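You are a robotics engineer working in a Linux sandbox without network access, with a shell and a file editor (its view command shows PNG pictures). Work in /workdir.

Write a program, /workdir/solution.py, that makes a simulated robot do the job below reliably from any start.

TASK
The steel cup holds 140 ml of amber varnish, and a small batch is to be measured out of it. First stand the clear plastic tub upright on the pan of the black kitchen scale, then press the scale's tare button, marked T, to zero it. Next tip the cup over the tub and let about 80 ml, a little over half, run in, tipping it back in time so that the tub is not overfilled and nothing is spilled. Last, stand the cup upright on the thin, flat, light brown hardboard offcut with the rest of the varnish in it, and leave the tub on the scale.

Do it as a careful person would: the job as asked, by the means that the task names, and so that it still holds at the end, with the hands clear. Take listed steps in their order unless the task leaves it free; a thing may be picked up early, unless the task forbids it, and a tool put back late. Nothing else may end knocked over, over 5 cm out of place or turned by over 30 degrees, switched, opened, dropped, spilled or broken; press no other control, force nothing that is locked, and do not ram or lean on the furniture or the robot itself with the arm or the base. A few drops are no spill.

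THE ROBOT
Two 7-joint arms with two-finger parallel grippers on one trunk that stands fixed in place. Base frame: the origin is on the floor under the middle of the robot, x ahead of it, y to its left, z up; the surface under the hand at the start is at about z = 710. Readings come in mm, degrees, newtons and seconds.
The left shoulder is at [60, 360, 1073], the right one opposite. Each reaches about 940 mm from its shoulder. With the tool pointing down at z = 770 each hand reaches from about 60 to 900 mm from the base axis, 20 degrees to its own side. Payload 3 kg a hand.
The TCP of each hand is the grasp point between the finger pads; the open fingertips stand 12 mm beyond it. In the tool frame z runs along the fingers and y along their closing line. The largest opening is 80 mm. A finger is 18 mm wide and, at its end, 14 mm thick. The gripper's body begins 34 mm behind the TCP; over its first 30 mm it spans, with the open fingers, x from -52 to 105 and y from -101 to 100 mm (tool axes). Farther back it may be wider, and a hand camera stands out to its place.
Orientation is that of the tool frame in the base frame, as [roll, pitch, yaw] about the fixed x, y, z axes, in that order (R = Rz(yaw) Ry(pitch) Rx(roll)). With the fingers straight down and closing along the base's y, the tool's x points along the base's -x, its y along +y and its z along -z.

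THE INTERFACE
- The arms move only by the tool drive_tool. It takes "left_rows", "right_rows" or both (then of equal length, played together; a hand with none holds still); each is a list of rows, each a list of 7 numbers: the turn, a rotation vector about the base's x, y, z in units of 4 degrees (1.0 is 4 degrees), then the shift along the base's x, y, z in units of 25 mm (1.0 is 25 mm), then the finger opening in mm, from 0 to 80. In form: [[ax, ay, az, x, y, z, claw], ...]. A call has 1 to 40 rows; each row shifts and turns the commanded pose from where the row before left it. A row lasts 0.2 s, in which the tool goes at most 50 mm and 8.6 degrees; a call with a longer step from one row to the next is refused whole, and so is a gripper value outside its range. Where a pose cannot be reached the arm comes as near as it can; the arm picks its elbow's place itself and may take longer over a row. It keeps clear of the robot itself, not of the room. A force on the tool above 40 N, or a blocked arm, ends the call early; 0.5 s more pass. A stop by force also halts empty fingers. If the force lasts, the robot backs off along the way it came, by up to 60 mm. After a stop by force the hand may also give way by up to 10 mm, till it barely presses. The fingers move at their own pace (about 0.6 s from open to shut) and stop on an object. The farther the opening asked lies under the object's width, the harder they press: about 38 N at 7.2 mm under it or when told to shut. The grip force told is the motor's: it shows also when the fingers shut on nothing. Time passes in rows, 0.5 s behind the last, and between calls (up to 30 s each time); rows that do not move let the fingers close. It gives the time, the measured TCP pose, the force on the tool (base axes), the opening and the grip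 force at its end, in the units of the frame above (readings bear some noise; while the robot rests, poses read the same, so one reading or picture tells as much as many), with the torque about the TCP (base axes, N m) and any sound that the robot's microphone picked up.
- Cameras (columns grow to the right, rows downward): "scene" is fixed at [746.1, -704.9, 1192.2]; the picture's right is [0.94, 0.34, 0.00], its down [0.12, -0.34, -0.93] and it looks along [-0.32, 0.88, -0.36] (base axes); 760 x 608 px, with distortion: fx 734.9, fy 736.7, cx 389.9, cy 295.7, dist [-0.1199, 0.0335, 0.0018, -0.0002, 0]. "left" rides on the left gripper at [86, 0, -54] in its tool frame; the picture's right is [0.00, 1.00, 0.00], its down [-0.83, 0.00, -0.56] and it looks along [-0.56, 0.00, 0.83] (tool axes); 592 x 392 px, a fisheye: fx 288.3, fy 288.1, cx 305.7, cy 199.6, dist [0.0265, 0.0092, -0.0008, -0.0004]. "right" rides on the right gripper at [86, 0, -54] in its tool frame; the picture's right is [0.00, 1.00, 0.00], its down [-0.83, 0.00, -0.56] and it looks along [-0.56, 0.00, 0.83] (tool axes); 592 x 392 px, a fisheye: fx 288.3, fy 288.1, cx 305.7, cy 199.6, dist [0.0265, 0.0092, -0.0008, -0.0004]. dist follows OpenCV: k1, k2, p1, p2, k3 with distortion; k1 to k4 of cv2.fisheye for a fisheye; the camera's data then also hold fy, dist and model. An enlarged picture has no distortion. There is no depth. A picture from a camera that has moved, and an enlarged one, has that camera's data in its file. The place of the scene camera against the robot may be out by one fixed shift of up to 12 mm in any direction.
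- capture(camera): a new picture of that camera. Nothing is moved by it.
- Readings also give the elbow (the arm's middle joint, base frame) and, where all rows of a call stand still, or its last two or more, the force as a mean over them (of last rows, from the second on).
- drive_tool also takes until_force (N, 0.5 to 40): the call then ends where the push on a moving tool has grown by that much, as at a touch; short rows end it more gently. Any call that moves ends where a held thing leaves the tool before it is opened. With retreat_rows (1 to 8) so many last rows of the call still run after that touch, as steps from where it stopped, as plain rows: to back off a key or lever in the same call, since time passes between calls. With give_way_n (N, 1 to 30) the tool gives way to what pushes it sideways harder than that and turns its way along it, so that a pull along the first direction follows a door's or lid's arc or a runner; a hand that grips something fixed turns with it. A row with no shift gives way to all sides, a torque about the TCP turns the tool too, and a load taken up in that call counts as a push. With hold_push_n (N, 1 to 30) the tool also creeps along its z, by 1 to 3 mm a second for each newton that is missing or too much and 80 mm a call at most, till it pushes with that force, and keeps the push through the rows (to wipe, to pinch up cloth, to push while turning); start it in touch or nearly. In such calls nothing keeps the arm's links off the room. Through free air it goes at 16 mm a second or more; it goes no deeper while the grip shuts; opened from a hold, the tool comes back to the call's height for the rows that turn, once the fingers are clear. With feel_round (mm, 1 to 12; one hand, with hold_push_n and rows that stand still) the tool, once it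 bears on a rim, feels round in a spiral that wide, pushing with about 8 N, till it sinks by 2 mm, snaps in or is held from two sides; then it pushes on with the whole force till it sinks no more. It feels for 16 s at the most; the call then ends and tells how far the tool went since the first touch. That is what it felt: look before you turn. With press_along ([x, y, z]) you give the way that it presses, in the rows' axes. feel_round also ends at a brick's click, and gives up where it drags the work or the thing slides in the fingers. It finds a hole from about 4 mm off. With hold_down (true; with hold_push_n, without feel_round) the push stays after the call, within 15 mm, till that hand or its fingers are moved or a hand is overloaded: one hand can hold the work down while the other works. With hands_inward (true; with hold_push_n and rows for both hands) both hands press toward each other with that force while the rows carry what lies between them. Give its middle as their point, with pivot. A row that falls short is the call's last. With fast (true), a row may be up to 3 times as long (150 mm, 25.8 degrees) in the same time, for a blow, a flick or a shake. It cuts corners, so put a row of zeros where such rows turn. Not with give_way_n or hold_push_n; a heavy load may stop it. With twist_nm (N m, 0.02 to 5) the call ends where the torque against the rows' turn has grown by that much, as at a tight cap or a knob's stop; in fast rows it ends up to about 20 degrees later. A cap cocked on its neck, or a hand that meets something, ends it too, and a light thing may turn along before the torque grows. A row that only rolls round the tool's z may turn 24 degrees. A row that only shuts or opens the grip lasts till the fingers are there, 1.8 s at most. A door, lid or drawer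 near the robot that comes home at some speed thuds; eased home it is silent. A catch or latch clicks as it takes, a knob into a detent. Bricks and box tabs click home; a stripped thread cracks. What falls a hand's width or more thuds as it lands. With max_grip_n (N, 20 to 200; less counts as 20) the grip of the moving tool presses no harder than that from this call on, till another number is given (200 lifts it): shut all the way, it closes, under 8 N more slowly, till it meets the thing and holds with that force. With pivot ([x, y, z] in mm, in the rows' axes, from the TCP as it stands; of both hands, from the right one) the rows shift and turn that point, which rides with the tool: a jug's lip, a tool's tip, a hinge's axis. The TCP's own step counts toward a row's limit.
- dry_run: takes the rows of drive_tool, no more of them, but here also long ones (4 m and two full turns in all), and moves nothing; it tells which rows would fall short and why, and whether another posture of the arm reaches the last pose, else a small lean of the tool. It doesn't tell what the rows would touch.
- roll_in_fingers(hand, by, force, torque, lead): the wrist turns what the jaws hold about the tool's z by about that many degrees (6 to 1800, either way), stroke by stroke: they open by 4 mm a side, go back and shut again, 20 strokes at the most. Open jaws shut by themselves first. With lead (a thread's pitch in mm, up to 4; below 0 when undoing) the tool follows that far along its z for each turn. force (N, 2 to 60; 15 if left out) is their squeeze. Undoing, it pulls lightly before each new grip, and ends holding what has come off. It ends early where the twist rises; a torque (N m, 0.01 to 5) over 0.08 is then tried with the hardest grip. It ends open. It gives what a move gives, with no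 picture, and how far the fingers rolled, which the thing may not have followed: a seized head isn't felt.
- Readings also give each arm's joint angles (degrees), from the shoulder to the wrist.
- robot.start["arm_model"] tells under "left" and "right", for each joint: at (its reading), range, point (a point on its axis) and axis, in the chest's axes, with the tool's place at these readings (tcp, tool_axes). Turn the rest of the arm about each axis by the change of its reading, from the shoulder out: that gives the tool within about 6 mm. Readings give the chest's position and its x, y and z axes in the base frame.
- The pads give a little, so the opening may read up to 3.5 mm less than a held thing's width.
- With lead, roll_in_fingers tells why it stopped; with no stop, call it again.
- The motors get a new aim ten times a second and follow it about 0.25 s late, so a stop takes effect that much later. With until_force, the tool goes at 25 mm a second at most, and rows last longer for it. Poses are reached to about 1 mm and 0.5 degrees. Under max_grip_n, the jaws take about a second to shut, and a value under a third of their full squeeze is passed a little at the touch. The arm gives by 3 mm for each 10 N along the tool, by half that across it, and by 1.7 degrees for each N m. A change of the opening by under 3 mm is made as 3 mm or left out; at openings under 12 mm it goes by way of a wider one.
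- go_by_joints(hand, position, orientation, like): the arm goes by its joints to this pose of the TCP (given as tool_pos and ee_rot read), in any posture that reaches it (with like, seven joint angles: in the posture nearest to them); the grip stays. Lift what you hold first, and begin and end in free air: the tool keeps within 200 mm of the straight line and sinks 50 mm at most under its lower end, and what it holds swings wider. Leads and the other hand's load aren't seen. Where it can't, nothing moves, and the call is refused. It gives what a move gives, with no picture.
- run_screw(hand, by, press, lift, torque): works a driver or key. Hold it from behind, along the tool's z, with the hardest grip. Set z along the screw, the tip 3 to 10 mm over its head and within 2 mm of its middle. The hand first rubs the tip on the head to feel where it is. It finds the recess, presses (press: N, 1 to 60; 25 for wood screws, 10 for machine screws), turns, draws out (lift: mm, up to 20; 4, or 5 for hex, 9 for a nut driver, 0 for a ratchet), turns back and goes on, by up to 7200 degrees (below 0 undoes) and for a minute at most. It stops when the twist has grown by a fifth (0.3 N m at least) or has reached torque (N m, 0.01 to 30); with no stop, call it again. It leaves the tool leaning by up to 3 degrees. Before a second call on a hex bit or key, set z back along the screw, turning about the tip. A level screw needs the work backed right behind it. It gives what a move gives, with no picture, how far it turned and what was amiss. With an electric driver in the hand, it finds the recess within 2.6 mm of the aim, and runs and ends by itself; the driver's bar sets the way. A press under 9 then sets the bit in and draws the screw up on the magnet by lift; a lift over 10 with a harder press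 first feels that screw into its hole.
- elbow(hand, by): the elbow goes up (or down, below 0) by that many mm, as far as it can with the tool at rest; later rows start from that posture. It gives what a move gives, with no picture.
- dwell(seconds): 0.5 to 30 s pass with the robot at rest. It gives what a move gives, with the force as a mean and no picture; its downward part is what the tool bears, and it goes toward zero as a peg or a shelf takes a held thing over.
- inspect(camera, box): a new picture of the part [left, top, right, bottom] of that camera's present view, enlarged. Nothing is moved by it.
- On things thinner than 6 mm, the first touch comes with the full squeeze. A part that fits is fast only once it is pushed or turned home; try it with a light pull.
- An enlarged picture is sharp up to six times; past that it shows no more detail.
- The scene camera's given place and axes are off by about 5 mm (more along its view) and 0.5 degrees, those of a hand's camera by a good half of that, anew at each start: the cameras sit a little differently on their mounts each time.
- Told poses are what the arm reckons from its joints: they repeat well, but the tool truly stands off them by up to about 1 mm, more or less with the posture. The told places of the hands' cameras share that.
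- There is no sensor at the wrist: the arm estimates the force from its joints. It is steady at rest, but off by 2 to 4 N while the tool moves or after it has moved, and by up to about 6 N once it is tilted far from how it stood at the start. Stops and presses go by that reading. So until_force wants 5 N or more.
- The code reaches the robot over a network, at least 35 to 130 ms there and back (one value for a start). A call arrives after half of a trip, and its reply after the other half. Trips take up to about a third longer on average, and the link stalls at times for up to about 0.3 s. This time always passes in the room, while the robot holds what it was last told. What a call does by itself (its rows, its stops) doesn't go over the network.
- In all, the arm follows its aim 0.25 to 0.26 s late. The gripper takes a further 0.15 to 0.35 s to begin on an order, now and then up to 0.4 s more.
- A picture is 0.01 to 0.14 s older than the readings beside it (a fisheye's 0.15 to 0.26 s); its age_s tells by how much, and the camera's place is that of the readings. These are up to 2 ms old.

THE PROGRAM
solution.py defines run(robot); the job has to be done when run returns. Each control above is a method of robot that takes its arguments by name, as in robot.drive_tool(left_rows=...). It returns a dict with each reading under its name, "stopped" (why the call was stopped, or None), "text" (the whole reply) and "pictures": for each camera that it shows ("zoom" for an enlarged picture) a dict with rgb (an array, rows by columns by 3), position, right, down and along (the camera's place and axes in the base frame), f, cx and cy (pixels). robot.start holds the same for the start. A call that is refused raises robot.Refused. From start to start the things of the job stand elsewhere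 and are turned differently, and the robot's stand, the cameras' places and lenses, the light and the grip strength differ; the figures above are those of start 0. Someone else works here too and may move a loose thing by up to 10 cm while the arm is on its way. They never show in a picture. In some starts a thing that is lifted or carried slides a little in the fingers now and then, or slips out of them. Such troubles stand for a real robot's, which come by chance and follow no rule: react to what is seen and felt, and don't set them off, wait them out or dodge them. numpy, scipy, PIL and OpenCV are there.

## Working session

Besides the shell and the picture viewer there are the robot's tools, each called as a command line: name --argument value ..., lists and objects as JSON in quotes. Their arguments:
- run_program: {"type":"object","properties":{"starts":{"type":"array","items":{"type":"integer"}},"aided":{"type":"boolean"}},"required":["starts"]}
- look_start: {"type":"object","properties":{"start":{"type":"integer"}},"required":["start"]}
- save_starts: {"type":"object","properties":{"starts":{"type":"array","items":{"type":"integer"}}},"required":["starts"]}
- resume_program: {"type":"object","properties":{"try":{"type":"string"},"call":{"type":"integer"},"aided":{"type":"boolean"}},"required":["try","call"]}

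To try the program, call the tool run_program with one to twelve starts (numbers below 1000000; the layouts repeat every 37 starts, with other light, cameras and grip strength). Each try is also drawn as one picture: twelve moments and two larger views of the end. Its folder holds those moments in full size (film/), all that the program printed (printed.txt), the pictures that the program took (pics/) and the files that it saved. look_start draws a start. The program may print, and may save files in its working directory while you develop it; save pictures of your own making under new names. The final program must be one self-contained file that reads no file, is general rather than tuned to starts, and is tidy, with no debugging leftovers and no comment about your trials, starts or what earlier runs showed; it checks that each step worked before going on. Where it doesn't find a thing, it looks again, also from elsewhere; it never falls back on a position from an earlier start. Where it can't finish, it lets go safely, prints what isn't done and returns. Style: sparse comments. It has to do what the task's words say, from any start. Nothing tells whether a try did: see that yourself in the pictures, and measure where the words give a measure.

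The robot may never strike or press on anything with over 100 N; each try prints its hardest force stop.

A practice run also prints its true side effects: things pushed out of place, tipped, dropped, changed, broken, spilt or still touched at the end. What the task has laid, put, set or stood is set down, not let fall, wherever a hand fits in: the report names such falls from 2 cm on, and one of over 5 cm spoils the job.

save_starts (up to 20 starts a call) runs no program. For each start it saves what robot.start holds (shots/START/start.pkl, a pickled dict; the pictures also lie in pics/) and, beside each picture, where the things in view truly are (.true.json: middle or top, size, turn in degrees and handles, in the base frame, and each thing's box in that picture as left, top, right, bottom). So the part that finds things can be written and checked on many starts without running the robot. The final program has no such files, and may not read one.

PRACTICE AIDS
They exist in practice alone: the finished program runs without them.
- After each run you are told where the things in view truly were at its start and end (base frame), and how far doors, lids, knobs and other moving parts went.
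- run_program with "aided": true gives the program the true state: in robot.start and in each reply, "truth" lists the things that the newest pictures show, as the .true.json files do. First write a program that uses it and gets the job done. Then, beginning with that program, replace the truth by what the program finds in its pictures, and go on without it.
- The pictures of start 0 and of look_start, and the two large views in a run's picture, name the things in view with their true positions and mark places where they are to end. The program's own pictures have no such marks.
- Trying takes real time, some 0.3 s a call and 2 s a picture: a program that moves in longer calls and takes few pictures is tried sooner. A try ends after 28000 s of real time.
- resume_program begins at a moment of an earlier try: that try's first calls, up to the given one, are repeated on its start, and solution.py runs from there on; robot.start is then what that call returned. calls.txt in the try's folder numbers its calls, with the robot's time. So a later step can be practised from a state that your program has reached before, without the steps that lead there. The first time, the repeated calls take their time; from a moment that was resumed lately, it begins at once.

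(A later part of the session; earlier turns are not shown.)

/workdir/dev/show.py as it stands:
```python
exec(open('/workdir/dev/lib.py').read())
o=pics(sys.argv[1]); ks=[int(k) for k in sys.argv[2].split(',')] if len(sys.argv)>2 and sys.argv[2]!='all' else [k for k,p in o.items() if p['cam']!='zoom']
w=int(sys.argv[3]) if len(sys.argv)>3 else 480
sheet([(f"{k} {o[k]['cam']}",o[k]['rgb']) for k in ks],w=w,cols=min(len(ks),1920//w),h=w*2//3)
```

resume_program --try "033_start132" --call 167 --aided true

```text
start 132: the program ran to its end; ended at 223 s after 16 calls; force stops 0; side effects: none; picture: runs/035_start132/film.png
truly, at the start (base frame, mm): clear plastic tub middle [444.0, -199.0, 732.0], turned 85.0 degrees; kitchen scale pan top [718.0, 120.0, 728.0], turned -90.0 degrees; kitchen scale tare button middle [614.0, 65.0, 729.0], slid to -0.0 (shut 0.0, open 2.0); steel varnish cup middle [488.0, -18.0, 742.0], turned -158.0 degrees; hardboard offcut middle [278.0, 319.0, 712.0], turned -43.0 degrees; vice jaw middle [532.0, 400.0, 780.0], slid to 0.0 (shut 0.0, open 80.0); soldering station switch middle [743.0, -262.0, 744.0], turned to -22.0 degrees (shut -22.0, open 22.0); soldering iron middle [727.0, -105.0, 752.0], turned 180.0 degrees; vice screw bar middle [532.0, 475.0, 756.0], turned to 0.0 degrees (shut 0.0, open 200.0); kitchen scale middle [700.0, 120.0, 719.0], turned -90.0 degrees; soldering iron rest middle [740.0, -105.0, 737.0], turned 180.0 degrees; soldering station middle [820.0, -230.0, 752.0], turned 180.0 degrees; cotton rag middle [573.0, -383.0, 715.0], its own corners [[658.0, -283.0, 711.0], [481.0, -289.0, 714.0], [482.0, -481.0, 713.0], [664.0, -479.0, 712.0]], 87% lying open; reel of solder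 middle [685.0, -15.0, 725.0], turned 180.0 degrees; paint brush middle [780.0, 360.0, 718.0], turned -177.0 degrees; lid middle [900.0, 110.0, 829.0], turned -90.0 degrees
truly, at the end (base frame, mm): clear plastic tub middle [726.0, 126.0, 750.0], turned 73.0 degrees; kitchen scale pan top [718.0, 120.0, 728.0], turned -90.0 degrees; kitchen scale tare button middle [614.0, 65.0, 729.0], slid to -0.0 (shut 0.0, open 2.0); steel varnish cup middle [282.0, 326.0, 745.0], turned 160.0 degrees; hardboard offcut middle [278.0, 319.0, 712.0], turned -43.0 degrees; vice jaw middle [532.0, 400.0, 780.0], slid to 0.0 (shut 0.0, open 80.0); vice screw bar middle [532.0, 475.0, 756.0], turned to 0.0 degrees (shut 0.0, open 200.0); cotton rag middle [573.0, -383.0, 715.0], its own corners [[658.0, -283.0, 711.0], [481.0, -289.0, 714.0], [482.0, -481.0, 713.0], [664.0, -479.0, 712.0]], 87% lying open; red test prod middle [655.0, -460.0, 718.0], turned 180.0 degrees; wire brush middle [548.0, -689.0, 724.0], turned -94.0 degrees; growler switch middle [668.0, -696.0, 744.0], turned to -22.0 degrees (shut -22.0, open 22.0)
truly, parts that move: kitchen scale tare button slides from 0 (shut) to 2 (open) mm: -0 at the start, -0 to 1.6 on the way, -0 at the end; vice jaw slides from 0 (shut) to 80 (open) mm: 0 at the start, 0 to 0 on the way, 0 at the end; soldering station switch turns from -22 (shut) to 22 (open) degrees: -22 at the start, -22 to -22 on the way, -22 at the end; vice screw bar turns from 0 (shut) to 200 (open) degrees: 0 at the start, 0 to 0 on the way, 0 at the end; growler switch turns from -22 (shut) to 22 (open) degrees: -22 at the start, -22 to -22 on the way, -22 at the end
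  196.5 r rest [399.9, -470.1, 1000.2] w 80.0 F [0.6, -0.1, -0.4] q [  5 -31 -24 158 -15  51  -6] 
  197.3 l rise [719.1, 95.3, 904.5] w 64.6 F [1.1, -0.2, 0.1] q [ 18  39   4  87  -3  54 104] 
  202.9 l approach [354.9, 316.8, 938.3] w 64.6 F [0.9, 0.9, -0.7] q [  2 -23   6 161   3  57  -2] 
find_offcut pic 0 near [281. 328.] 130 -> [274.7 329.1 317.6] err [-6.5  0.8]
  207.9 l set_cup_down [285.1, 327.5, 895.8] w 64.6 F [1.2, 1.3, 0.3] q [-50 -71  76 170  61  84 -46] 
  210.2 l set_cup_down [284.1, 327.9, 779.2] w 64.6 F [1.0, 0.1, -0.1] q [-64 -64 106 167  86  70 -52] 
  213.3 l feel [282.1, 327.7, 750.6] w 64.6 F [1.7, 0.3, 0.0] q [-66 -64 114 167  97  65 -55] stopped in row 13 (left hand): the force on the tool changed by as much as was asked; the 
  214.9 l grip [281.9, 327.6, 750.6] w 79.6 F [1.5, -0.2, 0.1] q [-65 -64 114 167  98  65 -55] 
  216.7 l set_cup_down [285.7, 327.3, 864.2] w 79.6 F [0.4, 1.8, -0.8] q [-53 -66  83 169  66  79 -47] 
  217.7 l rise [285.9, 327.9, 885.0] w 79.6 F [0.4, 0.0, -0.7] q [-52 -68  78 169  61  82 -46] 
  218.9 l cup_is_placed [352.1, 318.4, 913.6] w 79.6 F [-0.8, 0.5, 0.4] q [-73 -62  83 149  47  91 -44] 
find_cup pic 1 near [274.7 329.1] 130 -> [276.4 326.4] err [-5.6  0.4]
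trace 0.29 0.08
cup_is_placed True
  221.0 r rest [400.0, -470.2, 1000.1] w 80.0 F [1.1, -1.3, -0.6] q [  5 -31 -24 158 -15  51  -6] 
  222.8 l rest [419.8, 430.5, 999.8] w 79.6 F [0.4, 1.3, -1.1] q [-80 -62  65 152  55  77 -54]
```

View /workdir/runs/035_start132/film.png

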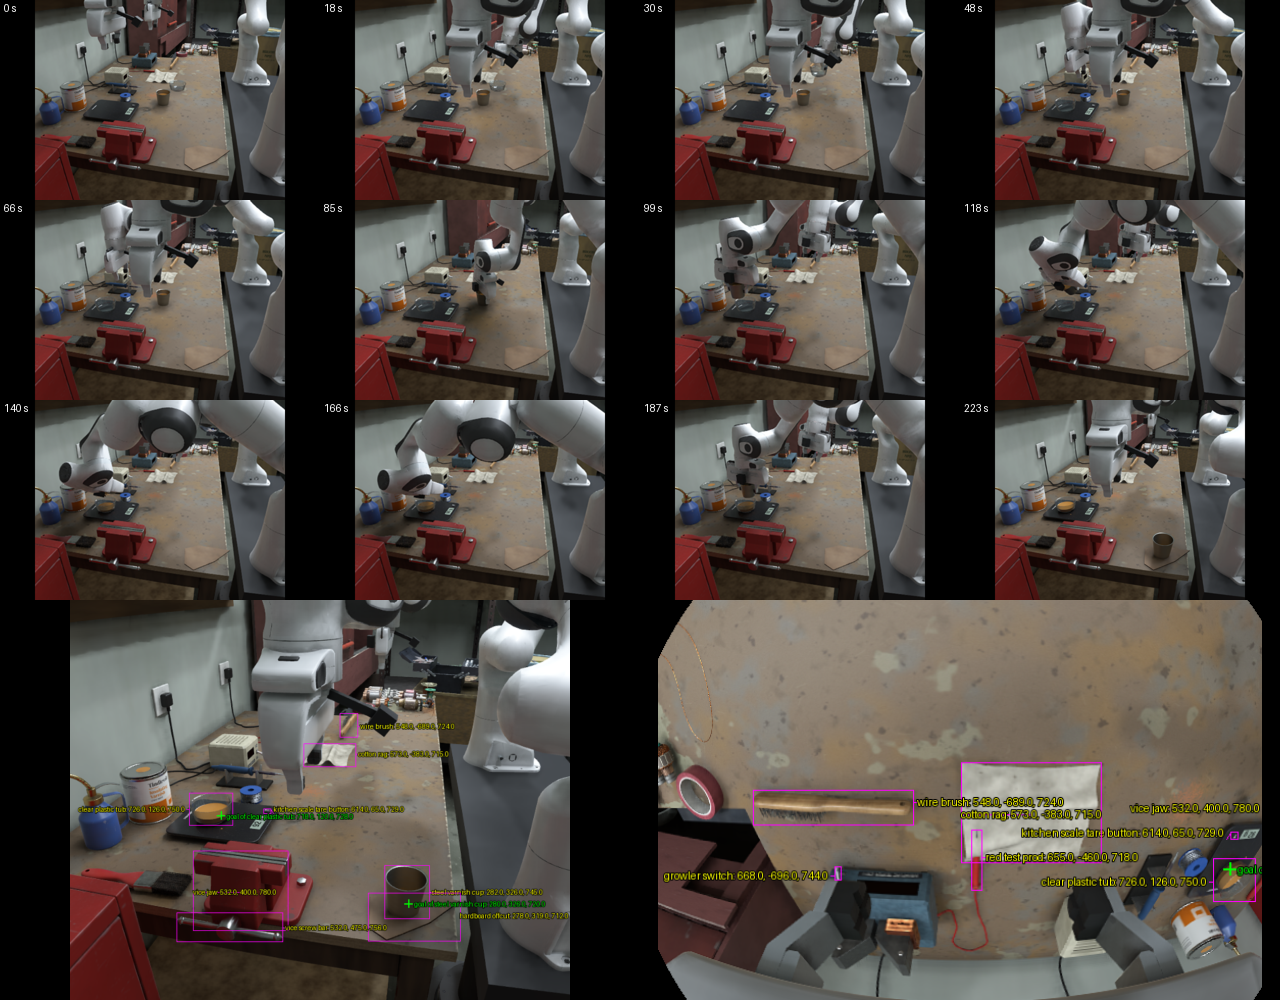

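```bash
cd /workdir; python dev/show.py 035_start132 all 592; cat dev/sum.sh
```

```text
#!/bin/bash
# usage: sum.sh RUNPREFIX : compact log summary
for d in /workdir/runs/$1*; do python3 - "$d" <<'PY'
import sys,re
d=sys.argv[1]; L=open(d+'/log.txt').read()
errs={}
for n,reach,e in re.findall(r'(find_\w+) pic \d+ near \[[^\]]*\] (\d+) -> \[[^\]]*\] err \[([^\]]*)\]',L):
    if reach!='330': errs.setdefault(n[5:],[]).append(sum(float(x)**2 for x in e.split())**.5)
none=re.findall(r'(find_\w+) pic (\d+) near \[[^\]]*\] (130|20|48) -> None',L)
print(d.split('/')[-1],{k:round(max(v),1) for k,v in errs.items()},'none',[(a[5:],b) for a,b,c in none],'trace',re.findall(r'trace (\S+)',L),'room',re.findall(r'roomiest \((\d)',L))
print('   w',sorted(set(round(float(x)) for x in re.findall(r' l (?:take_cup|approach_tub|tip_cup|approach|set_cup_down) \[[^\]]*\] w (\S+)',L))),'tilt',re.findall(r'update_grams \(([^,]*),',L)[-1:],'pat',re.findall(r'tub_pattern (\S+)\n',L),'unread',len(re.findall(r'weigh \(None',L)),re.findall(r'MISSED.*',L))
PY
done
```

View /tmp/a.jpg

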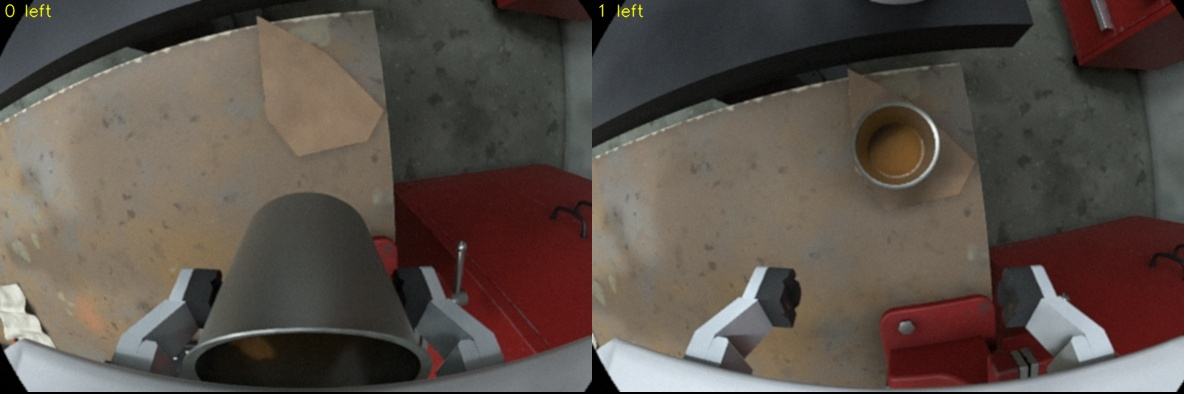

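```bash
cd /workdir; cp dev/main.py dev/main_v6.py; cat dev/main.py dev/tail.py > solution.py; python - <<'E'
import glob
done=set(); used=set()
for d in glob.glob('runs/*'):
    n,s=d.split('/')[1].split('_start'); used.add(int(s))
    if int(n) in (22,23,24,25,32,33): done.add(int(s)%37)
print(sorted(done)); print('not yet', sorted(set(range(37))-done)); print(sorted(used))
E
awk 'length>120' dev/main.py; python -m pyflakes dev/main.py 2>&1 | head
```

```text
[0, 1, 2, 3, 4, 5, 6, 7, 8, 9, 10, 11, 12, 13, 14, 15, 16, 17, 18, 19, 20, 21, 22, 24, 25, 26, 27, 28, 31, 32, 33, 34, 35, 36]
not yet [23, 29, 30]
[0, 1, 2, 3, 4, 5, 6, 7, 8, 9, 10, 11, 12, 13, 14, 15, 16, 17, 18, 19, 20, 21, 22, 23, 24, 25, 26, 27, 28, 29, 30, 31, 32, 33, 34, 35, 36, 37, 40, 42, 44, 46, 47, 50, 68, 70, 71, 111, 112, 113, 114, 115, 117, 119, 123, 126, 128, 130, 132]
python3.13: No module named pyflakes
```

run_program --starts '[66,58,84,81,45,62,60,67]' --aided true

```text
start 66: the program ran to its end; ended at 237 s after 184 calls; force stops 0; side effects: none; picture: runs/036_start66/film.png
truly, at the start (base frame, mm): clear plastic tub middle [545.0, -226.0, 732.0], turned 164.0 degrees; kitchen scale pan top [718.0, 20.0, 728.0], turned -90.0 degrees; kitchen scale tare button middle [614.0, -35.0, 729.0], slid to -0.0 (shut 0.0, open 2.0); steel varnish cup middle [506.0, -40.0, 742.0], turned -81.0 degrees; hardboard offcut middle [239.0, 230.0, 712.0], turned 178.0 degrees; vice jaw middle [532.0, 300.0, 780.0], slid to 0.0 (shut 0.0, open 80.0); vice screw bar middle [532.0, 375.0, 756.0], turned to 0.0 degrees (shut 0.0, open 200.0); soldering iron middle [727.0, -205.0, 752.0], turned 180.0 degrees; soldering station switch middle [743.0, -362.0, 744.0],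 turned to -22.0 degrees (shut -22.0, open 22.0); soldering iron rest middle [740.0, -205.0, 737.0], turned 180.0 degrees; reel of solder middle [685.0, -115.0, 725.0], turned 180.0 degrees; paint brush middle [780.0, 260.0, 718.0], turned -177.0 degrees; soldering station middle [820.0, -330.0, 752.0], turned 180.0 degrees; kitchen scale middle [700.0, 20.0, 719.0], turned -90.0 degrees; cotton rag middle [573.0, -483.0, 715.0], its own corners [[658.0, -383.0, 711.0], [481.0, -389.0, 714.0], [482.0, -581.0, 713.0], [664.0, -579.0, 712.0]], 87% lying open; lid middle [900.0, 10.0, 829.0], turned -90.0 degrees
truly, at the end (base frame, mm): clear plastic tub middle [716.0, 18.0, 750.0], turned 151.0 degrees; kitchen scale pan top [718.0, 20.0, 728.0], turned -90.0 degrees; kitchen scale tare button middle [614.0, -35.0, 729.0], slid to -0.0 (shut 0.0, open 2.0); steel varnish cup middle [245.0, 223.0, 745.0], turned -153.0 degrees; hardboard offcut middle [239.0, 230.0, 712.0], turned 178.0 degrees; vice screw bar middle [532.0, 375.0, 756.0], turned to 0.0 degrees (shut 0.0, open 200.0); vice jaw middle [532.0, 300.0, 780.0], slid to 0.0 (shut 0.0, open 80.0); lab oven heat dial middle [572.0, 690.0, 972.0], turned to -0.0 degrees (shut 0.0, open 270.0); cotton rag middle [573.0, -483.0, 715.0], its own corners [[658.0, -383.0, 711.0], [481.0, -389.0, 714.0], [482.0, -581.0, 713.0], [664.0, -579.0, 712.0]], 87% lying open; red test prod middle [655.0, -560.0, 718.0], turned 180.0 degrees; soldering station switch middle [743.0, -362.0, 744.0], turned to -22.0 degrees (shut -22.0, open 22.0)
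truly, parts that move: kitchen scale tare button slides from 0 (shut) to 2 (open) mm: -0 at the start, -0 to 1.5 on the way, -0 at the end; vice jaw slides from 0 (shut) to 80 (open) mm: 0 at the start, 0 to 0 on the way, 0 at the end; vice screw bar turns from 0 (shut) to 200 (open) degrees: 0 at the start, 0 to 0 on the way, 0 at the end; soldering station switch turns from -22 (shut) to 22 (open) degrees: -22 at the start, -22 to -22 on the way, -22 at the end; lab oven heat dial turns from 0 (shut) to 270 (open) degrees: -0 at the start, -0 to -0 on the way, -0 at the end
Done: the tub holds 92 g, about 71 ml.

start 58: the program ran to its end; ended at 234 s after 185 calls; force stops 0; side effects: none; picture: runs/036_start58/film.png
truly, at the start (base frame, mm): clear plastic tub middle [444.0, -199.0, 732.0], turned 85.0 degrees; kitchen scale pan top [718.0, 120.0, 728.0], turned -90.0 degrees; kitchen scale tare button middle [614.0, 65.0, 729.0], slid to -0.0 (shut 0.0, open 2.0); steel varnish cup middle [488.0, -18.0, 742.0], turned -158.0 degrees; hardboard offcut middle [278.0, 319.0, 712.0], turned -43.0 degrees; vice jaw middle [532.0, 400.0, 780.0], slid to 0.0 (shut 0.0, open 80.0); soldering station switch middle [743.0, -262.0, 744.0], turned to -22.0 degrees (shut -22.0, open 22.0); soldering iron middle [727.0, -105.0, 752.0], turned 180.0 degrees; cotton rag middle [573.0, -383.0, 715.0], its own corners [[658.0, -283.0, 711.0], [481.0, -289.0, 714.0], [482.0, -481.0, 713.0], [664.0, -479.0, 712.0]], 87% lying open; soldering station middle [820.0, -230.0, 752.0], turned 180.0 degrees; vice screw bar middle [532.0, 475.0, 756.0], turned to 0.0 degrees (shut 0.0, open 200.0); soldering iron rest middle [740.0, -105.0, 737.0],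 turned 180.0 degrees; reel of solder middle [685.0, -15.0, 725.0], turned 180.0 degrees
truly, at the end (base frame, mm): clear plastic tub middle [716.0, 118.0, 750.0], turned 69.0 degrees; kitchen scale pan top [718.0, 120.0, 728.0], turned -90.0 degrees; kitchen scale tare button middle [614.0, 65.0, 729.0], slid to -0.0 (shut 0.0, open 2.0); steel varnish cup middle [283.0, 326.0, 745.0], turned 159.0 degrees; hardboard offcut middle [278.0, 319.0, 712.0], turned -43.0 degrees; vice jaw middle [532.0, 400.0, 780.0], slid to 0.0 (shut 0.0, open 80.0); vice screw bar middle [532.0, 475.0, 756.0], turned to 0.0 degrees (shut 0.0, open 200.0); cotton rag middle [573.0, -383.0, 715.0], its own corners [[658.0, -283.0, 711.0], [481.0, -289.0, 714.0], [482.0, -481.0, 713.0], [664.0, -479.0, 712.0]], 87% lying open; lab oven heat dial middle [572.0, 790.0, 972.0], turned to -0.0 degrees (shut 0.0, open 270.0); red test prod middle [655.0, -460.0, 718.0], turned 180.0 degrees; wire brush middle [548.0, -689.0, 724.0], turned -94.0 degrees; growler switch middle [668.0, -696.0, 744.0], turned to -22.0 degrees (shut -22.0, open 22.0)
truly, parts that move: kitchen scale tare button slides from 0 (shut) to 2 (open) mm: -0 at the start, -0 to 1.5 on the way, -0 at the end; vice jaw slides from 0 (shut) to 80 (open) mm: 0 at the start, 0 to 0 on the way, 0 at the end; soldering station switch turns from -22 (shut) to 22 (open) degrees: -22 at the start, -22 to -22 on the way, -22 at the end; vice screw bar turns from 0 (shut) to 200 (open) degrees: 0 at the start, 0 to 0 on the way, 0 at the end; lab oven heat dial turns from 0 (shut) to 270 (open) degrees: -0 at the start, -0 to -0 on the way, -0 at the end; growler switch turns from -22 (shut) to 22 (open) degrees: -22 at the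 start, -22 to -22 on the way, -22 at the end
Done: the tub holds 93 g, about 72 ml.

start 84: the program ran to its end; ended at 228 s after 175 calls; force stops 0; side effects: none; picture: runs/036_start84/film.png
truly, at the start (base frame, mm): clear plastic tub middle [461.0, -138.0, 732.0], turned 130.0 degrees; kitchen scale pan top [718.0, 120.0, 728.0], turned -90.0 degrees; kitchen scale tare button middle [614.0, 65.0, 729.0], slid to -0.0 (shut 0.0, open 2.0); steel varnish cup middle [533.0, 17.0, 742.0], turned -12.0 degrees; hardboard offcut middle [319.0, 297.0, 712.0], turned 58.0 degrees; vice jaw middle [532.0, 400.0, 780.0], slid to 0.0 (shut 0.0, open 80.0); soldering station switch middle [743.0, -262.0, 744.0], turned to -22.0 degrees (shut -22.0, open 22.0); cotton rag middle [573.0, -383.0, 715.0], its own corners [[658.0, -283.0, 711.0], [481.0, -289.0, 714.0], [482.0, -481.0, 713.0], [664.0, -479.0, 712.0]], 87% lying open; soldering iron middle [727.0, -105.0, 752.0], turned 180.0 degrees; soldering iron rest middle [740.0, -105.0, 737.0], turned 180.0 degrees; soldering station middle [820.0, -230.0, 752.0], turned 180.0 degrees; reel of solder middle [685.0, -15.0, 725.0], turned 180.0 degrees; vice screw bar middle [532.0, 475.0, 756.0], turned to 0.0 degrees (shut 0.0, open 200.0); paint brush middle [780.0, 360.0, 718.0], turned -177.0 degrees; kitchen scale middle [700.0, 120.0, 719.0], turned -90.0 degrees; red test prod middle [655.0, -460.0, 718.0], turned 180.0 degrees
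truly, at the end (base frame, mm): clear plastic tub middle [715.0, 118.0, 750.0], turned 116.0 degrees; kitchen scale pan top [718.0, 120.0, 728.0], turned -90.0 degrees; kitchen scale tare button middle [614.0, 65.0, 729.0], slid to -0.0 (shut 0.0, open 2.0); steel varnish cup middle [309.0, 295.0, 745.0], turned -63.0 degrees; hardboard offcut middle [319.0, 297.0, 712.0], turned 58.0 degrees; vice jaw middle [532.0, 400.0, 780.0], slid to 0.0 (shut 0.0, open 80.0); vice screw bar middle [532.0, 475.0, 756.0], turned to 0.0 degrees (shut 0.0, open 200.0); cotton rag middle [573.0, -383.0, 715.0], its own corners [[658.0, -283.0, 711.0], [481.0, -289.0, 714.0], [482.0, -481.0, 713.0], [664.0, -479.0, 712.0]], 87% lying open; red test prod middle [655.0, -460.0, 718.0], turned 180.0 degrees; wire brush middle [548.0, -689.0, 724.0], turned -94.0 degrees; growler switch middle [668.0, -696.0, 744.0], turned to -22.0 degrees (shut -22.0, open 22.0)
truly, parts that move: kitchen scale tare button slides from 0 (shut) to 2 (open) mm: -0 at the start, -0 to 1.4 on the way, -0 at the end; vice jaw slides from 0 (shut) to 80 (open) mm: 0 at the start, 0 to 0 on the way, 0 at the end; soldering station switch turns from -22 (shut) to 22 (open) degrees: -22 at the start, -22 to -22 on the way, -22 at the end; vice screw bar turns from 0 (shut) to 200 (open) degrees: 0 at the start, 0 to 0 on the way, 0 at the end; growler switch turns from -22 (shut) to 22 (open) degrees: -22 at the start, -22 to -22 on the way, -22 at the end
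Done: the tub holds 92 g, about 71 ml.

start 81: the program ran to its end; ended at 233 s after 185 calls; force stops 0; side effects: none; picture: runs/036_start81/film.png
truly, at the start (base frame, mm): clear plastic tub middle [552.0, -186.0, 732.0], turned -77.0 degrees; kitchen scale pan top [718.0, 70.0, 728.0], turned -90.0 degrees; kitchen scale tare button middle [614.0, 15.0, 729.0], slid to -0.0 (shut 0.0, open 2.0); steel varnish cup middle [464.0, -36.0, 742.0], turned -46.0 degrees; hardboard offcut middle [324.0, 274.0, 712.0], turned -157.0 degrees; vice jaw middle [532.0, 350.0, 780.0], slid to 0.0 (shut 0.0, open 80.0); vice screw bar middle [532.0, 425.0, 756.0], turned to 0.0 degrees (shut 0.0, open 200.0); soldering station switch middle [743.0, -312.0, 744.0], turned to -22.0 degrees (shut -22.0, open 22.0); soldering iron middle [727.0, -155.0, 752.0], turned 180.0 degrees; kitchen scale middle [700.0, 70.0, 719.0], turned -90.0 degrees; cotton rag middle [573.0, -433.0, 715.0], its own corners [[658.0, -333.0, 711.0], [481.0, -339.0, 714.0], [482.0, -531.0, 713.0], [664.0, -529.0, 712.0]], 87% lying open; soldering iron rest middle [740.0, -155.0, 737.0], turned 180.0 degrees; reel of solder middle [685.0, -65.0, 725.0], turned 180.0 degrees; soldering station middle [820.0, -280.0, 752.0], turned 180.0 degrees; paint brush middle [780.0, 310.0, 718.0], turned -177.0 degrees; red test prod middle [655.0, -510.0, 718.0], turned 180.0 degrees
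truly, at the end (base frame, mm): clear plastic tub middle [715.0, 68.0, 750.0], turned -93.0 degrees; kitchen scale pan top [718.0, 70.0, 728.0], turned -90.0 degrees; kitchen scale tare button middle [614.0, 15.0, 729.0], slid to -0.0 (shut 0.0, open 2.0); steel varnish cup middle [331.0, 268.0, 745.0], turned -98.0 degrees; hardboard offcut middle [324.0, 274.0, 712.0], turned -157.0 degrees; vice jaw middle [532.0, 350.0, 780.0], slid to 0.0 (shut 0.0, open 80.0); vice screw bar middle [532.0, 425.0, 756.0], turned to 0.0 degrees (shut 0.0, open 200.0); cotton rag middle [573.0, -433.0, 715.0], its own corners [[658.0, -333.0, 711.0], [481.0, -339.0, 714.0], [482.0, -531.0, 713.0], [664.0, -529.0, 712.0]], 87% lying open; lab oven heat dial middle [572.0, 740.0, 972.0], turned to -0.0 degrees (shut 0.0, open 270.0); red test prod middle [655.0, -510.0, 718.0], turned 180.0 degrees; wire brush middle [548.0, -739.0, 724.0], turned -94.0 degrees
truly, parts that move: kitchen scale tare button slides from 0 (shut) to 2 (open) mm: -0 at the start, -0 to 1.5 on the way, -0 at the end; vice jaw slides from 0 (shut) to 80 (open) mm: 0 at the start, 0 to 0 on the way, 0 at the end; vice screw bar turns from 0 (shut) to 200 (open) degrees: 0 at the start, 0 to 0 on the way, 0 at the end; soldering station switch turns from -22 (shut) to 22 (open) degrees: -22 at the start, -22 to -22 on the way, -22 at the end; lab oven heat dial turns from 0 (shut) to 270 (open) degrees: -0 at the start, -0 to -0 on the way, -0 at the end
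Done: the tub holds 92 g, about 71 ml.

start 45: the program ran to its end; ended at 259 s after 216 calls; force stops 0; side effects: none; picture: runs/036_start45/film.png
truly, at the start (base frame, mm): clear plastic tub middle [522.0, -257.0, 732.0], turned -175.0 degrees; kitchen scale pan top [718.0, 20.0, 728.0], turned -90.0 degrees; kitchen scale tare button middle [614.0, -35.0, 729.0], slid to -0.0 (shut 0.0, open 2.0); steel varnish cup middle [519.0, -49.0, 742.0], turned 4.0 degrees; hardboard offcut middle [300.0, 201.0, 712.0], turned 52.0 degrees; vice jaw middle [532.0, 300.0, 780.0], slid to 0.0 (shut 0.0, open 80.0); vice screw bar middle [532.0, 375.0, 756.0], turned to 0.0 degrees (shut 0.0, open 200.0); kitchen scale middle [700.0, 20.0, 719.0], turned -90.0 degrees; paint brush middle [780.0, 260.0, 718.0], turned -177.0 degrees; lid middle [900.0, 10.0, 829.0], turned -90.0 degrees; reel of solder middle [685.0, -115.0, 725.0], turned 180.0 degrees; soldering iron middle [727.0, -205.0, 752.0], turned 180.0 degrees; cotton rag middle [573.0, -483.0, 715.0], its own corners [[658.0, -383.0, 711.0], [481.0, -389.0, 714.0], [482.0, -581.0, 713.0], [664.0, -579.0, 712.0]], 87% lying open; soldering station switch middle [743.0, -362.0, 744.0], turned to -22.0 degrees (shut -22.0, open 22.0)
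truly, at the end (base frame, mm): clear plastic tub middle [717.0, 19.0, 750.0], turned 131.0 degrees; kitchen scale pan top [718.0, 20.0, 728.0], turned -90.0 degrees; kitchen scale tare button middle [614.0, -35.0, 729.0], slid to -0.0 (shut 0.0, open 2.0); steel varnish cup middle [289.0, 203.0, 745.0], turned -65.0 degrees; hardboard offcut middle [300.0, 201.0, 712.0], turned 52.0 degrees; vice screw bar middle [532.0, 375.0, 756.0], turned to 0.0 degrees (shut 0.0, open 200.0); vice jaw middle [532.0, 300.0, 780.0], slid to 0.0 (shut 0.0, open 80.0); lab oven heat dial middle [572.0, 690.0, 972.0], turned to -0.0 degrees (shut 0.0, open 270.0); cotton rag middle [573.0, -483.0, 715.0], its own corners [[658.0, -383.0, 711.0], [481.0, -389.0, 714.0], [482.0, -581.0, 713.0], [664.0, -579.0, 712.0]], 87% lying open; red test prod middle [655.0, -560.0, 718.0], turned 180.0 degrees; soldering station switch middle [743.0, -362.0, 744.0], turned to -22.0 degrees (shut -22.0, open 22.0)
truly, parts that move: kitchen scale tare button slides from 0 (shut) to 2 (open) mm: -0 at the start, -0 to 1.6 on the way, -0 at the end; vice jaw slides from 0 (shut) to 80 (open) mm: 0 at the start, 0 to 0 on the way, 0 at the end; vice screw bar turns from 0 (shut) to 200 (open) degrees: 0 at the start, 0 to 0 on the way, 0 at the end; soldering station switch turns from -22 (shut) to 22 (open) degrees: -22 at the start, -22 to -22 on the way, -22 at the end; lab oven heat dial turns from 0 (shut) to 270 (open) degrees: -0 at the start, -0 to -0 on the way, -0 at the end
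MISSED: the tub has moved
Done: the tub holds 92 g, about 71 ml.

start 62: the program ran to its end; ended at 240 s after 190 calls; force stops 0; side effects: none; picture: runs/036_start62/film.png
truly, at the start (base frame, mm): clear plastic tub middle [514.0, -104.0, 732.0], turned 137.0 degrees; kitchen scale pan top [718.0, 120.0, 728.0], turned -90.0 degrees; kitchen scale tare button middle [614.0, 65.0, 729.0], slid to -0.0 (shut 0.0, open 2.0); steel varnish cup middle [497.0, 56.0, 742.0], turned 148.0 degrees; hardboard offcut middle [269.0, 153.0, 712.0], turned -37.0 degrees; vice jaw middle [532.0, 400.0, 780.0], slid to 0.0 (shut 0.0, open 80.0); vice screw bar middle [532.0, 475.0, 756.0], turned to 0.0 degrees (shut 0.0, open 200.0); cotton rag middle [573.0, -383.0, 715.0], its own corners [[658.0, -283.0, 711.0], [481.0, -289.0, 714.0], [482.0, -481.0, 713.0], [664.0, -479.0, 712.0]], 87% lying open; soldering station switch middle [743.0, -262.0, 744.0], turned to -22.0 degrees (shut -22.0, open 22.0); soldering iron middle [727.0, -105.0, 752.0], turned 180.0 degrees; soldering iron rest middle [740.0, -105.0, 737.0], turned 180.0 degrees; soldering station middle [820.0, -230.0, 752.0], turned 180.0 degrees; red test prod middle [655.0, -460.0, 718.0], turned 180.0 degrees; reel of solder middle [685.0, -15.0, 725.0], turned 180.0 degrees; paint brush middle [780.0, 360.0, 718.0], turned -177.0 degrees; kitchen scale middle [700.0, 120.0, 719.0], turned -90.0 degrees
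truly, at the end (base frame, mm): clear plastic tub middle [715.0, 119.0, 750.0], turned 125.0 degrees; kitchen scale pan top [718.0, 120.0, 728.0], turned -90.0 degrees; kitchen scale tare button middle [614.0, 65.0, 729.0], slid to -0.0 (shut 0.0, open 2.0); steel varnish cup middle [268.0, 162.0, 745.0], turned 70.0 degrees; hardboard offcut middle [269.0, 153.0, 712.0], turned -37.0 degrees; vice jaw middle [532.0, 400.0, 780.0], slid to 0.0 (shut 0.0, open 80.0); vice screw bar middle [532.0, 475.0, 756.0], turned to 0.0 degrees (shut 0.0, open 200.0); cotton rag middle [573.0, -383.0, 715.0], its own corners [[658.0, -283.0, 711.0], [481.0, -289.0, 714.0], [482.0, -481.0, 713.0], [664.0, -479.0, 712.0]], 87% lying open; red test prod middle [655.0, -460.0, 718.0], turned 180.0 degrees; wire brush middle [548.0, -689.0, 724.0], turned -94.0 degrees; growler switch middle [668.0, -696.0, 744.0], turned to -22.0 degrees (shut -22.0, open 22.0)
truly, parts that move: kitchen scale tare button slides from 0 (shut) to 2 (open) mm: -0 at the start, -0 to 1.3 on the way, -0 at the end; vice jaw slides from 0 (shut) to 80 (open) mm: 0 at the start, 0 to 0 on the way, 0 at the end; vice screw bar turns from 0 (shut) to 200 (open) degrees: 0 at the start, 0 to 0 on the way, 0 at the end; soldering station switch turns from -22 (shut) to 22 (open) degrees: -22 at the start, -22 to -22 on the way, -22 at the end; growler switch turns from -22 (shut) to 22 (open) degrees: -22 at the start, -22 to -22 on the way, -22 at the end
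MISSED: the tub has moved
Done: the tub holds 92 g, about 71 ml.

start 60: the program ran to its end; ended at 215 s after 174 calls; force stops 0; side effects: none; picture: runs/036_start60/film.png
truly, at the start (base frame, mm): clear plastic tub middle [506.0, -290.0, 732.0], turned 62.0 degrees; kitchen scale pan top [768.0, 20.0, 728.0], turned -90.0 degrees; kitchen scale tare button middle [664.0, -35.0, 729.0], slid to -0.0 (shut 0.0, open 2.0); steel varnish cup middle [582.0, -158.0, 742.0], turned -168.0 degrees; hardboard offcut middle [375.0, 63.0, 712.0], turned -136.0 degrees; vice jaw middle [582.0, 300.0, 780.0], slid to 0.0 (shut 0.0, open 80.0); cotton rag middle [623.0, -483.0, 715.0], its own corners [[708.0, -383.0, 711.0], [531.0, -389.0, 714.0], [532.0, -581.0, 713.0], [714.0, -580.0, 712.0]], 87% lying open; vice screw bar middle [582.0, 375.0, 756.0], turned to 0.0 degrees (shut 0.0, open 200.0); soldering station switch middle [793.0, -362.0, 744.0], turned to -22.0 degrees (shut -22.0, open 22.0); kitchen scale middle [750.0, 20.0, 719.0], turned -90.0 degrees; red test prod middle [705.0, -560.0, 718.0], turned 180.0 degrees; soldering iron middle [777.0, -205.0, 752.0], turned 180.0 degrees; soldering station middle [870.0, -330.0, 752.0], turned 180.0 degrees; soldering iron rest middle [790.0, -205.0, 737.0], turned 180.0 degrees; paint brush middle [830.0, 260.0, 718.0], turned -177.0 degrees; reel of solder middle [735.0, -115.0, 725.0], turned 180.0 degrees
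truly, at the end (base frame, mm): clear plastic tub middle [764.0, 19.0, 750.0], turned 48.0 degrees; kitchen scale pan top [768.0, 20.0, 728.0], turned -90.0 degrees; kitchen scale tare button middle [664.0, -35.0, 729.0], slid to -0.0 (shut 0.0, open 2.0); steel varnish cup middle [384.0, 58.0, 745.0], turned -170.0 degrees; hardboard offcut middle [375.0, 63.0, 712.0], turned -136.0 degrees; vice screw bar middle [582.0, 375.0, 756.0], turned to 0.0 degrees (shut 0.0, open 200.0); vice jaw middle [582.0, 300.0, 780.0], slid to 0.0 (shut 0.0, open 80.0); cotton rag middle [623.0, -483.0, 715.0], its own corners [[708.0, -383.0, 711.0], [531.0, -389.0, 714.0], [532.0, -581.0, 713.0], [714.0, -580.0, 712.0]], 87% lying open; red test prod middle [705.0, -560.0, 718.0], turned 180.0 degrees
truly, parts that move: kitchen scale tare button slides from 0 (shut) to 2 (open) mm: -0 at the start, -0 to 1.6 on the way, -0 at the end; vice jaw slides from 0 (shut) to 80 (open) mm: 0 at the start, 0 to 0 on the way, 0 at the end; vice screw bar turns from 0 (shut) to 200 (open) degrees: 0 at the start, 0 to 0 on the way, 0 at the end; soldering station switch turns from -22 (shut) to 22 (open) degrees: -22 at the start, -22 to -22 on the way, -22 at the end; lab oven heat dial turns from 0 (shut) to 270 (open) degrees: -0 at the start, -0 to -0 on the way, -0 at the end
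Done: the tub holds 92 g, about 71 ml.

start 67: the program ran to its end; ended at 230 s after 183 calls; force stops 0; side effects: none; picture: runs/036_start67/film.png
truly, at the start (base frame, mm): clear plastic tub middle [614.0, -268.0, 732.0], turned 90.0 degrees; kitchen scale pan top [718.0, 70.0, 728.0], turned -90.0 degrees; kitchen scale tare button middle [614.0, 15.0, 729.0], slid to -0.0 (shut 0.0, open 2.0); steel varnish cup middle [536.0, -89.0, 742.0], turned -134.0 degrees; hardboard offcut middle [328.0, 46.0, 712.0], turned -95.0 degrees; vice jaw middle [532.0, 350.0, 780.0], slid to 0.0 (shut 0.0, open 80.0); kitchen scale middle [700.0, 70.0, 719.0], turned -90.0 degrees; vice screw bar middle [532.0, 425.0, 756.0], turned to 0.0 degrees (shut 0.0, open 200.0); paint brush middle [780.0, 310.0, 718.0], turned -177.0 degrees; lid middle [900.0, 60.0, 829.0], turned -90.0 degrees; reel of solder middle [685.0, -65.0, 725.0], turned 180.0 degrees; cotton rag middle [573.0, -433.0, 715.0], its own corners [[658.0, -333.0, 711.0], [481.0, -339.0, 714.0], [482.0, -531.0, 713.0], [664.0, -529.0, 712.0]], 87% lying open; tin of insulating varnish middle [900.0, 60.0, 768.0], turned -90.0 degrees; oil can middle [950.0, 220.0, 803.0], turned -120.0 degrees
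truly, at the end (base frame, mm): clear plastic tub middle [717.0, 68.0, 750.0], turned 74.0 degrees; kitchen scale pan top [718.0, 70.0, 728.0], turned -90.0 degrees; kitchen scale tare button middle [614.0, 15.0, 729.0], slid to -0.0 (shut 0.0, open 2.0); steel varnish cup middle [337.0, 51.0, 745.0], turned -135.0 degrees; hardboard offcut middle [328.0, 46.0, 712.0], turned -95.0 degrees; vice jaw middle [532.0, 350.0, 780.0], slid to 0.0 (shut 0.0, open 80.0); vice screw bar middle [532.0, 425.0, 756.0], turned to 0.0 degrees (shut 0.0, open 200.0); cotton rag middle [573.0, -433.0, 715.0], its own corners [[658.0, -333.0, 711.0], [481.0, -339.0, 714.0], [482.0, -531.0, 713.0], [664.0, -529.0, 712.0]], 87% lying open; lab oven heat dial middle [572.0, 740.0, 972.0], turned to -0.0 degrees (shut 0.0, open 270.0); red test prod middle [655.0, -510.0, 718.0], turned 180.0 degrees; wire brush middle [548.0, -739.0, 724.0], turned -94.0 degrees
truly, parts that move: kitchen scale tare button slides from 0 (shut) to 2 (open) mm: -0 at the start, -0 to 1.5 on the way, -0 at the end; vice jaw slides from 0 (shut) to 80 (open) mm: 0 at the start, 0 to 0 on the way, 0 at the end; vice screw bar turns from 0 (shut) to 200 (open) degrees: 0 at the start, 0 to 0 on the way, 0 at the end; soldering station switch turns from -22 (shut) to 22 (open) degrees: -22 at the start, -22 to -22 on the way, -22 at the end; lab oven heat dial turns from 0 (shut) to 270 (open) degrees: -0 at the start, -0 to -0 on the way, -0 at the end
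Done: the tub holds 92 g, about 71 ml.
```

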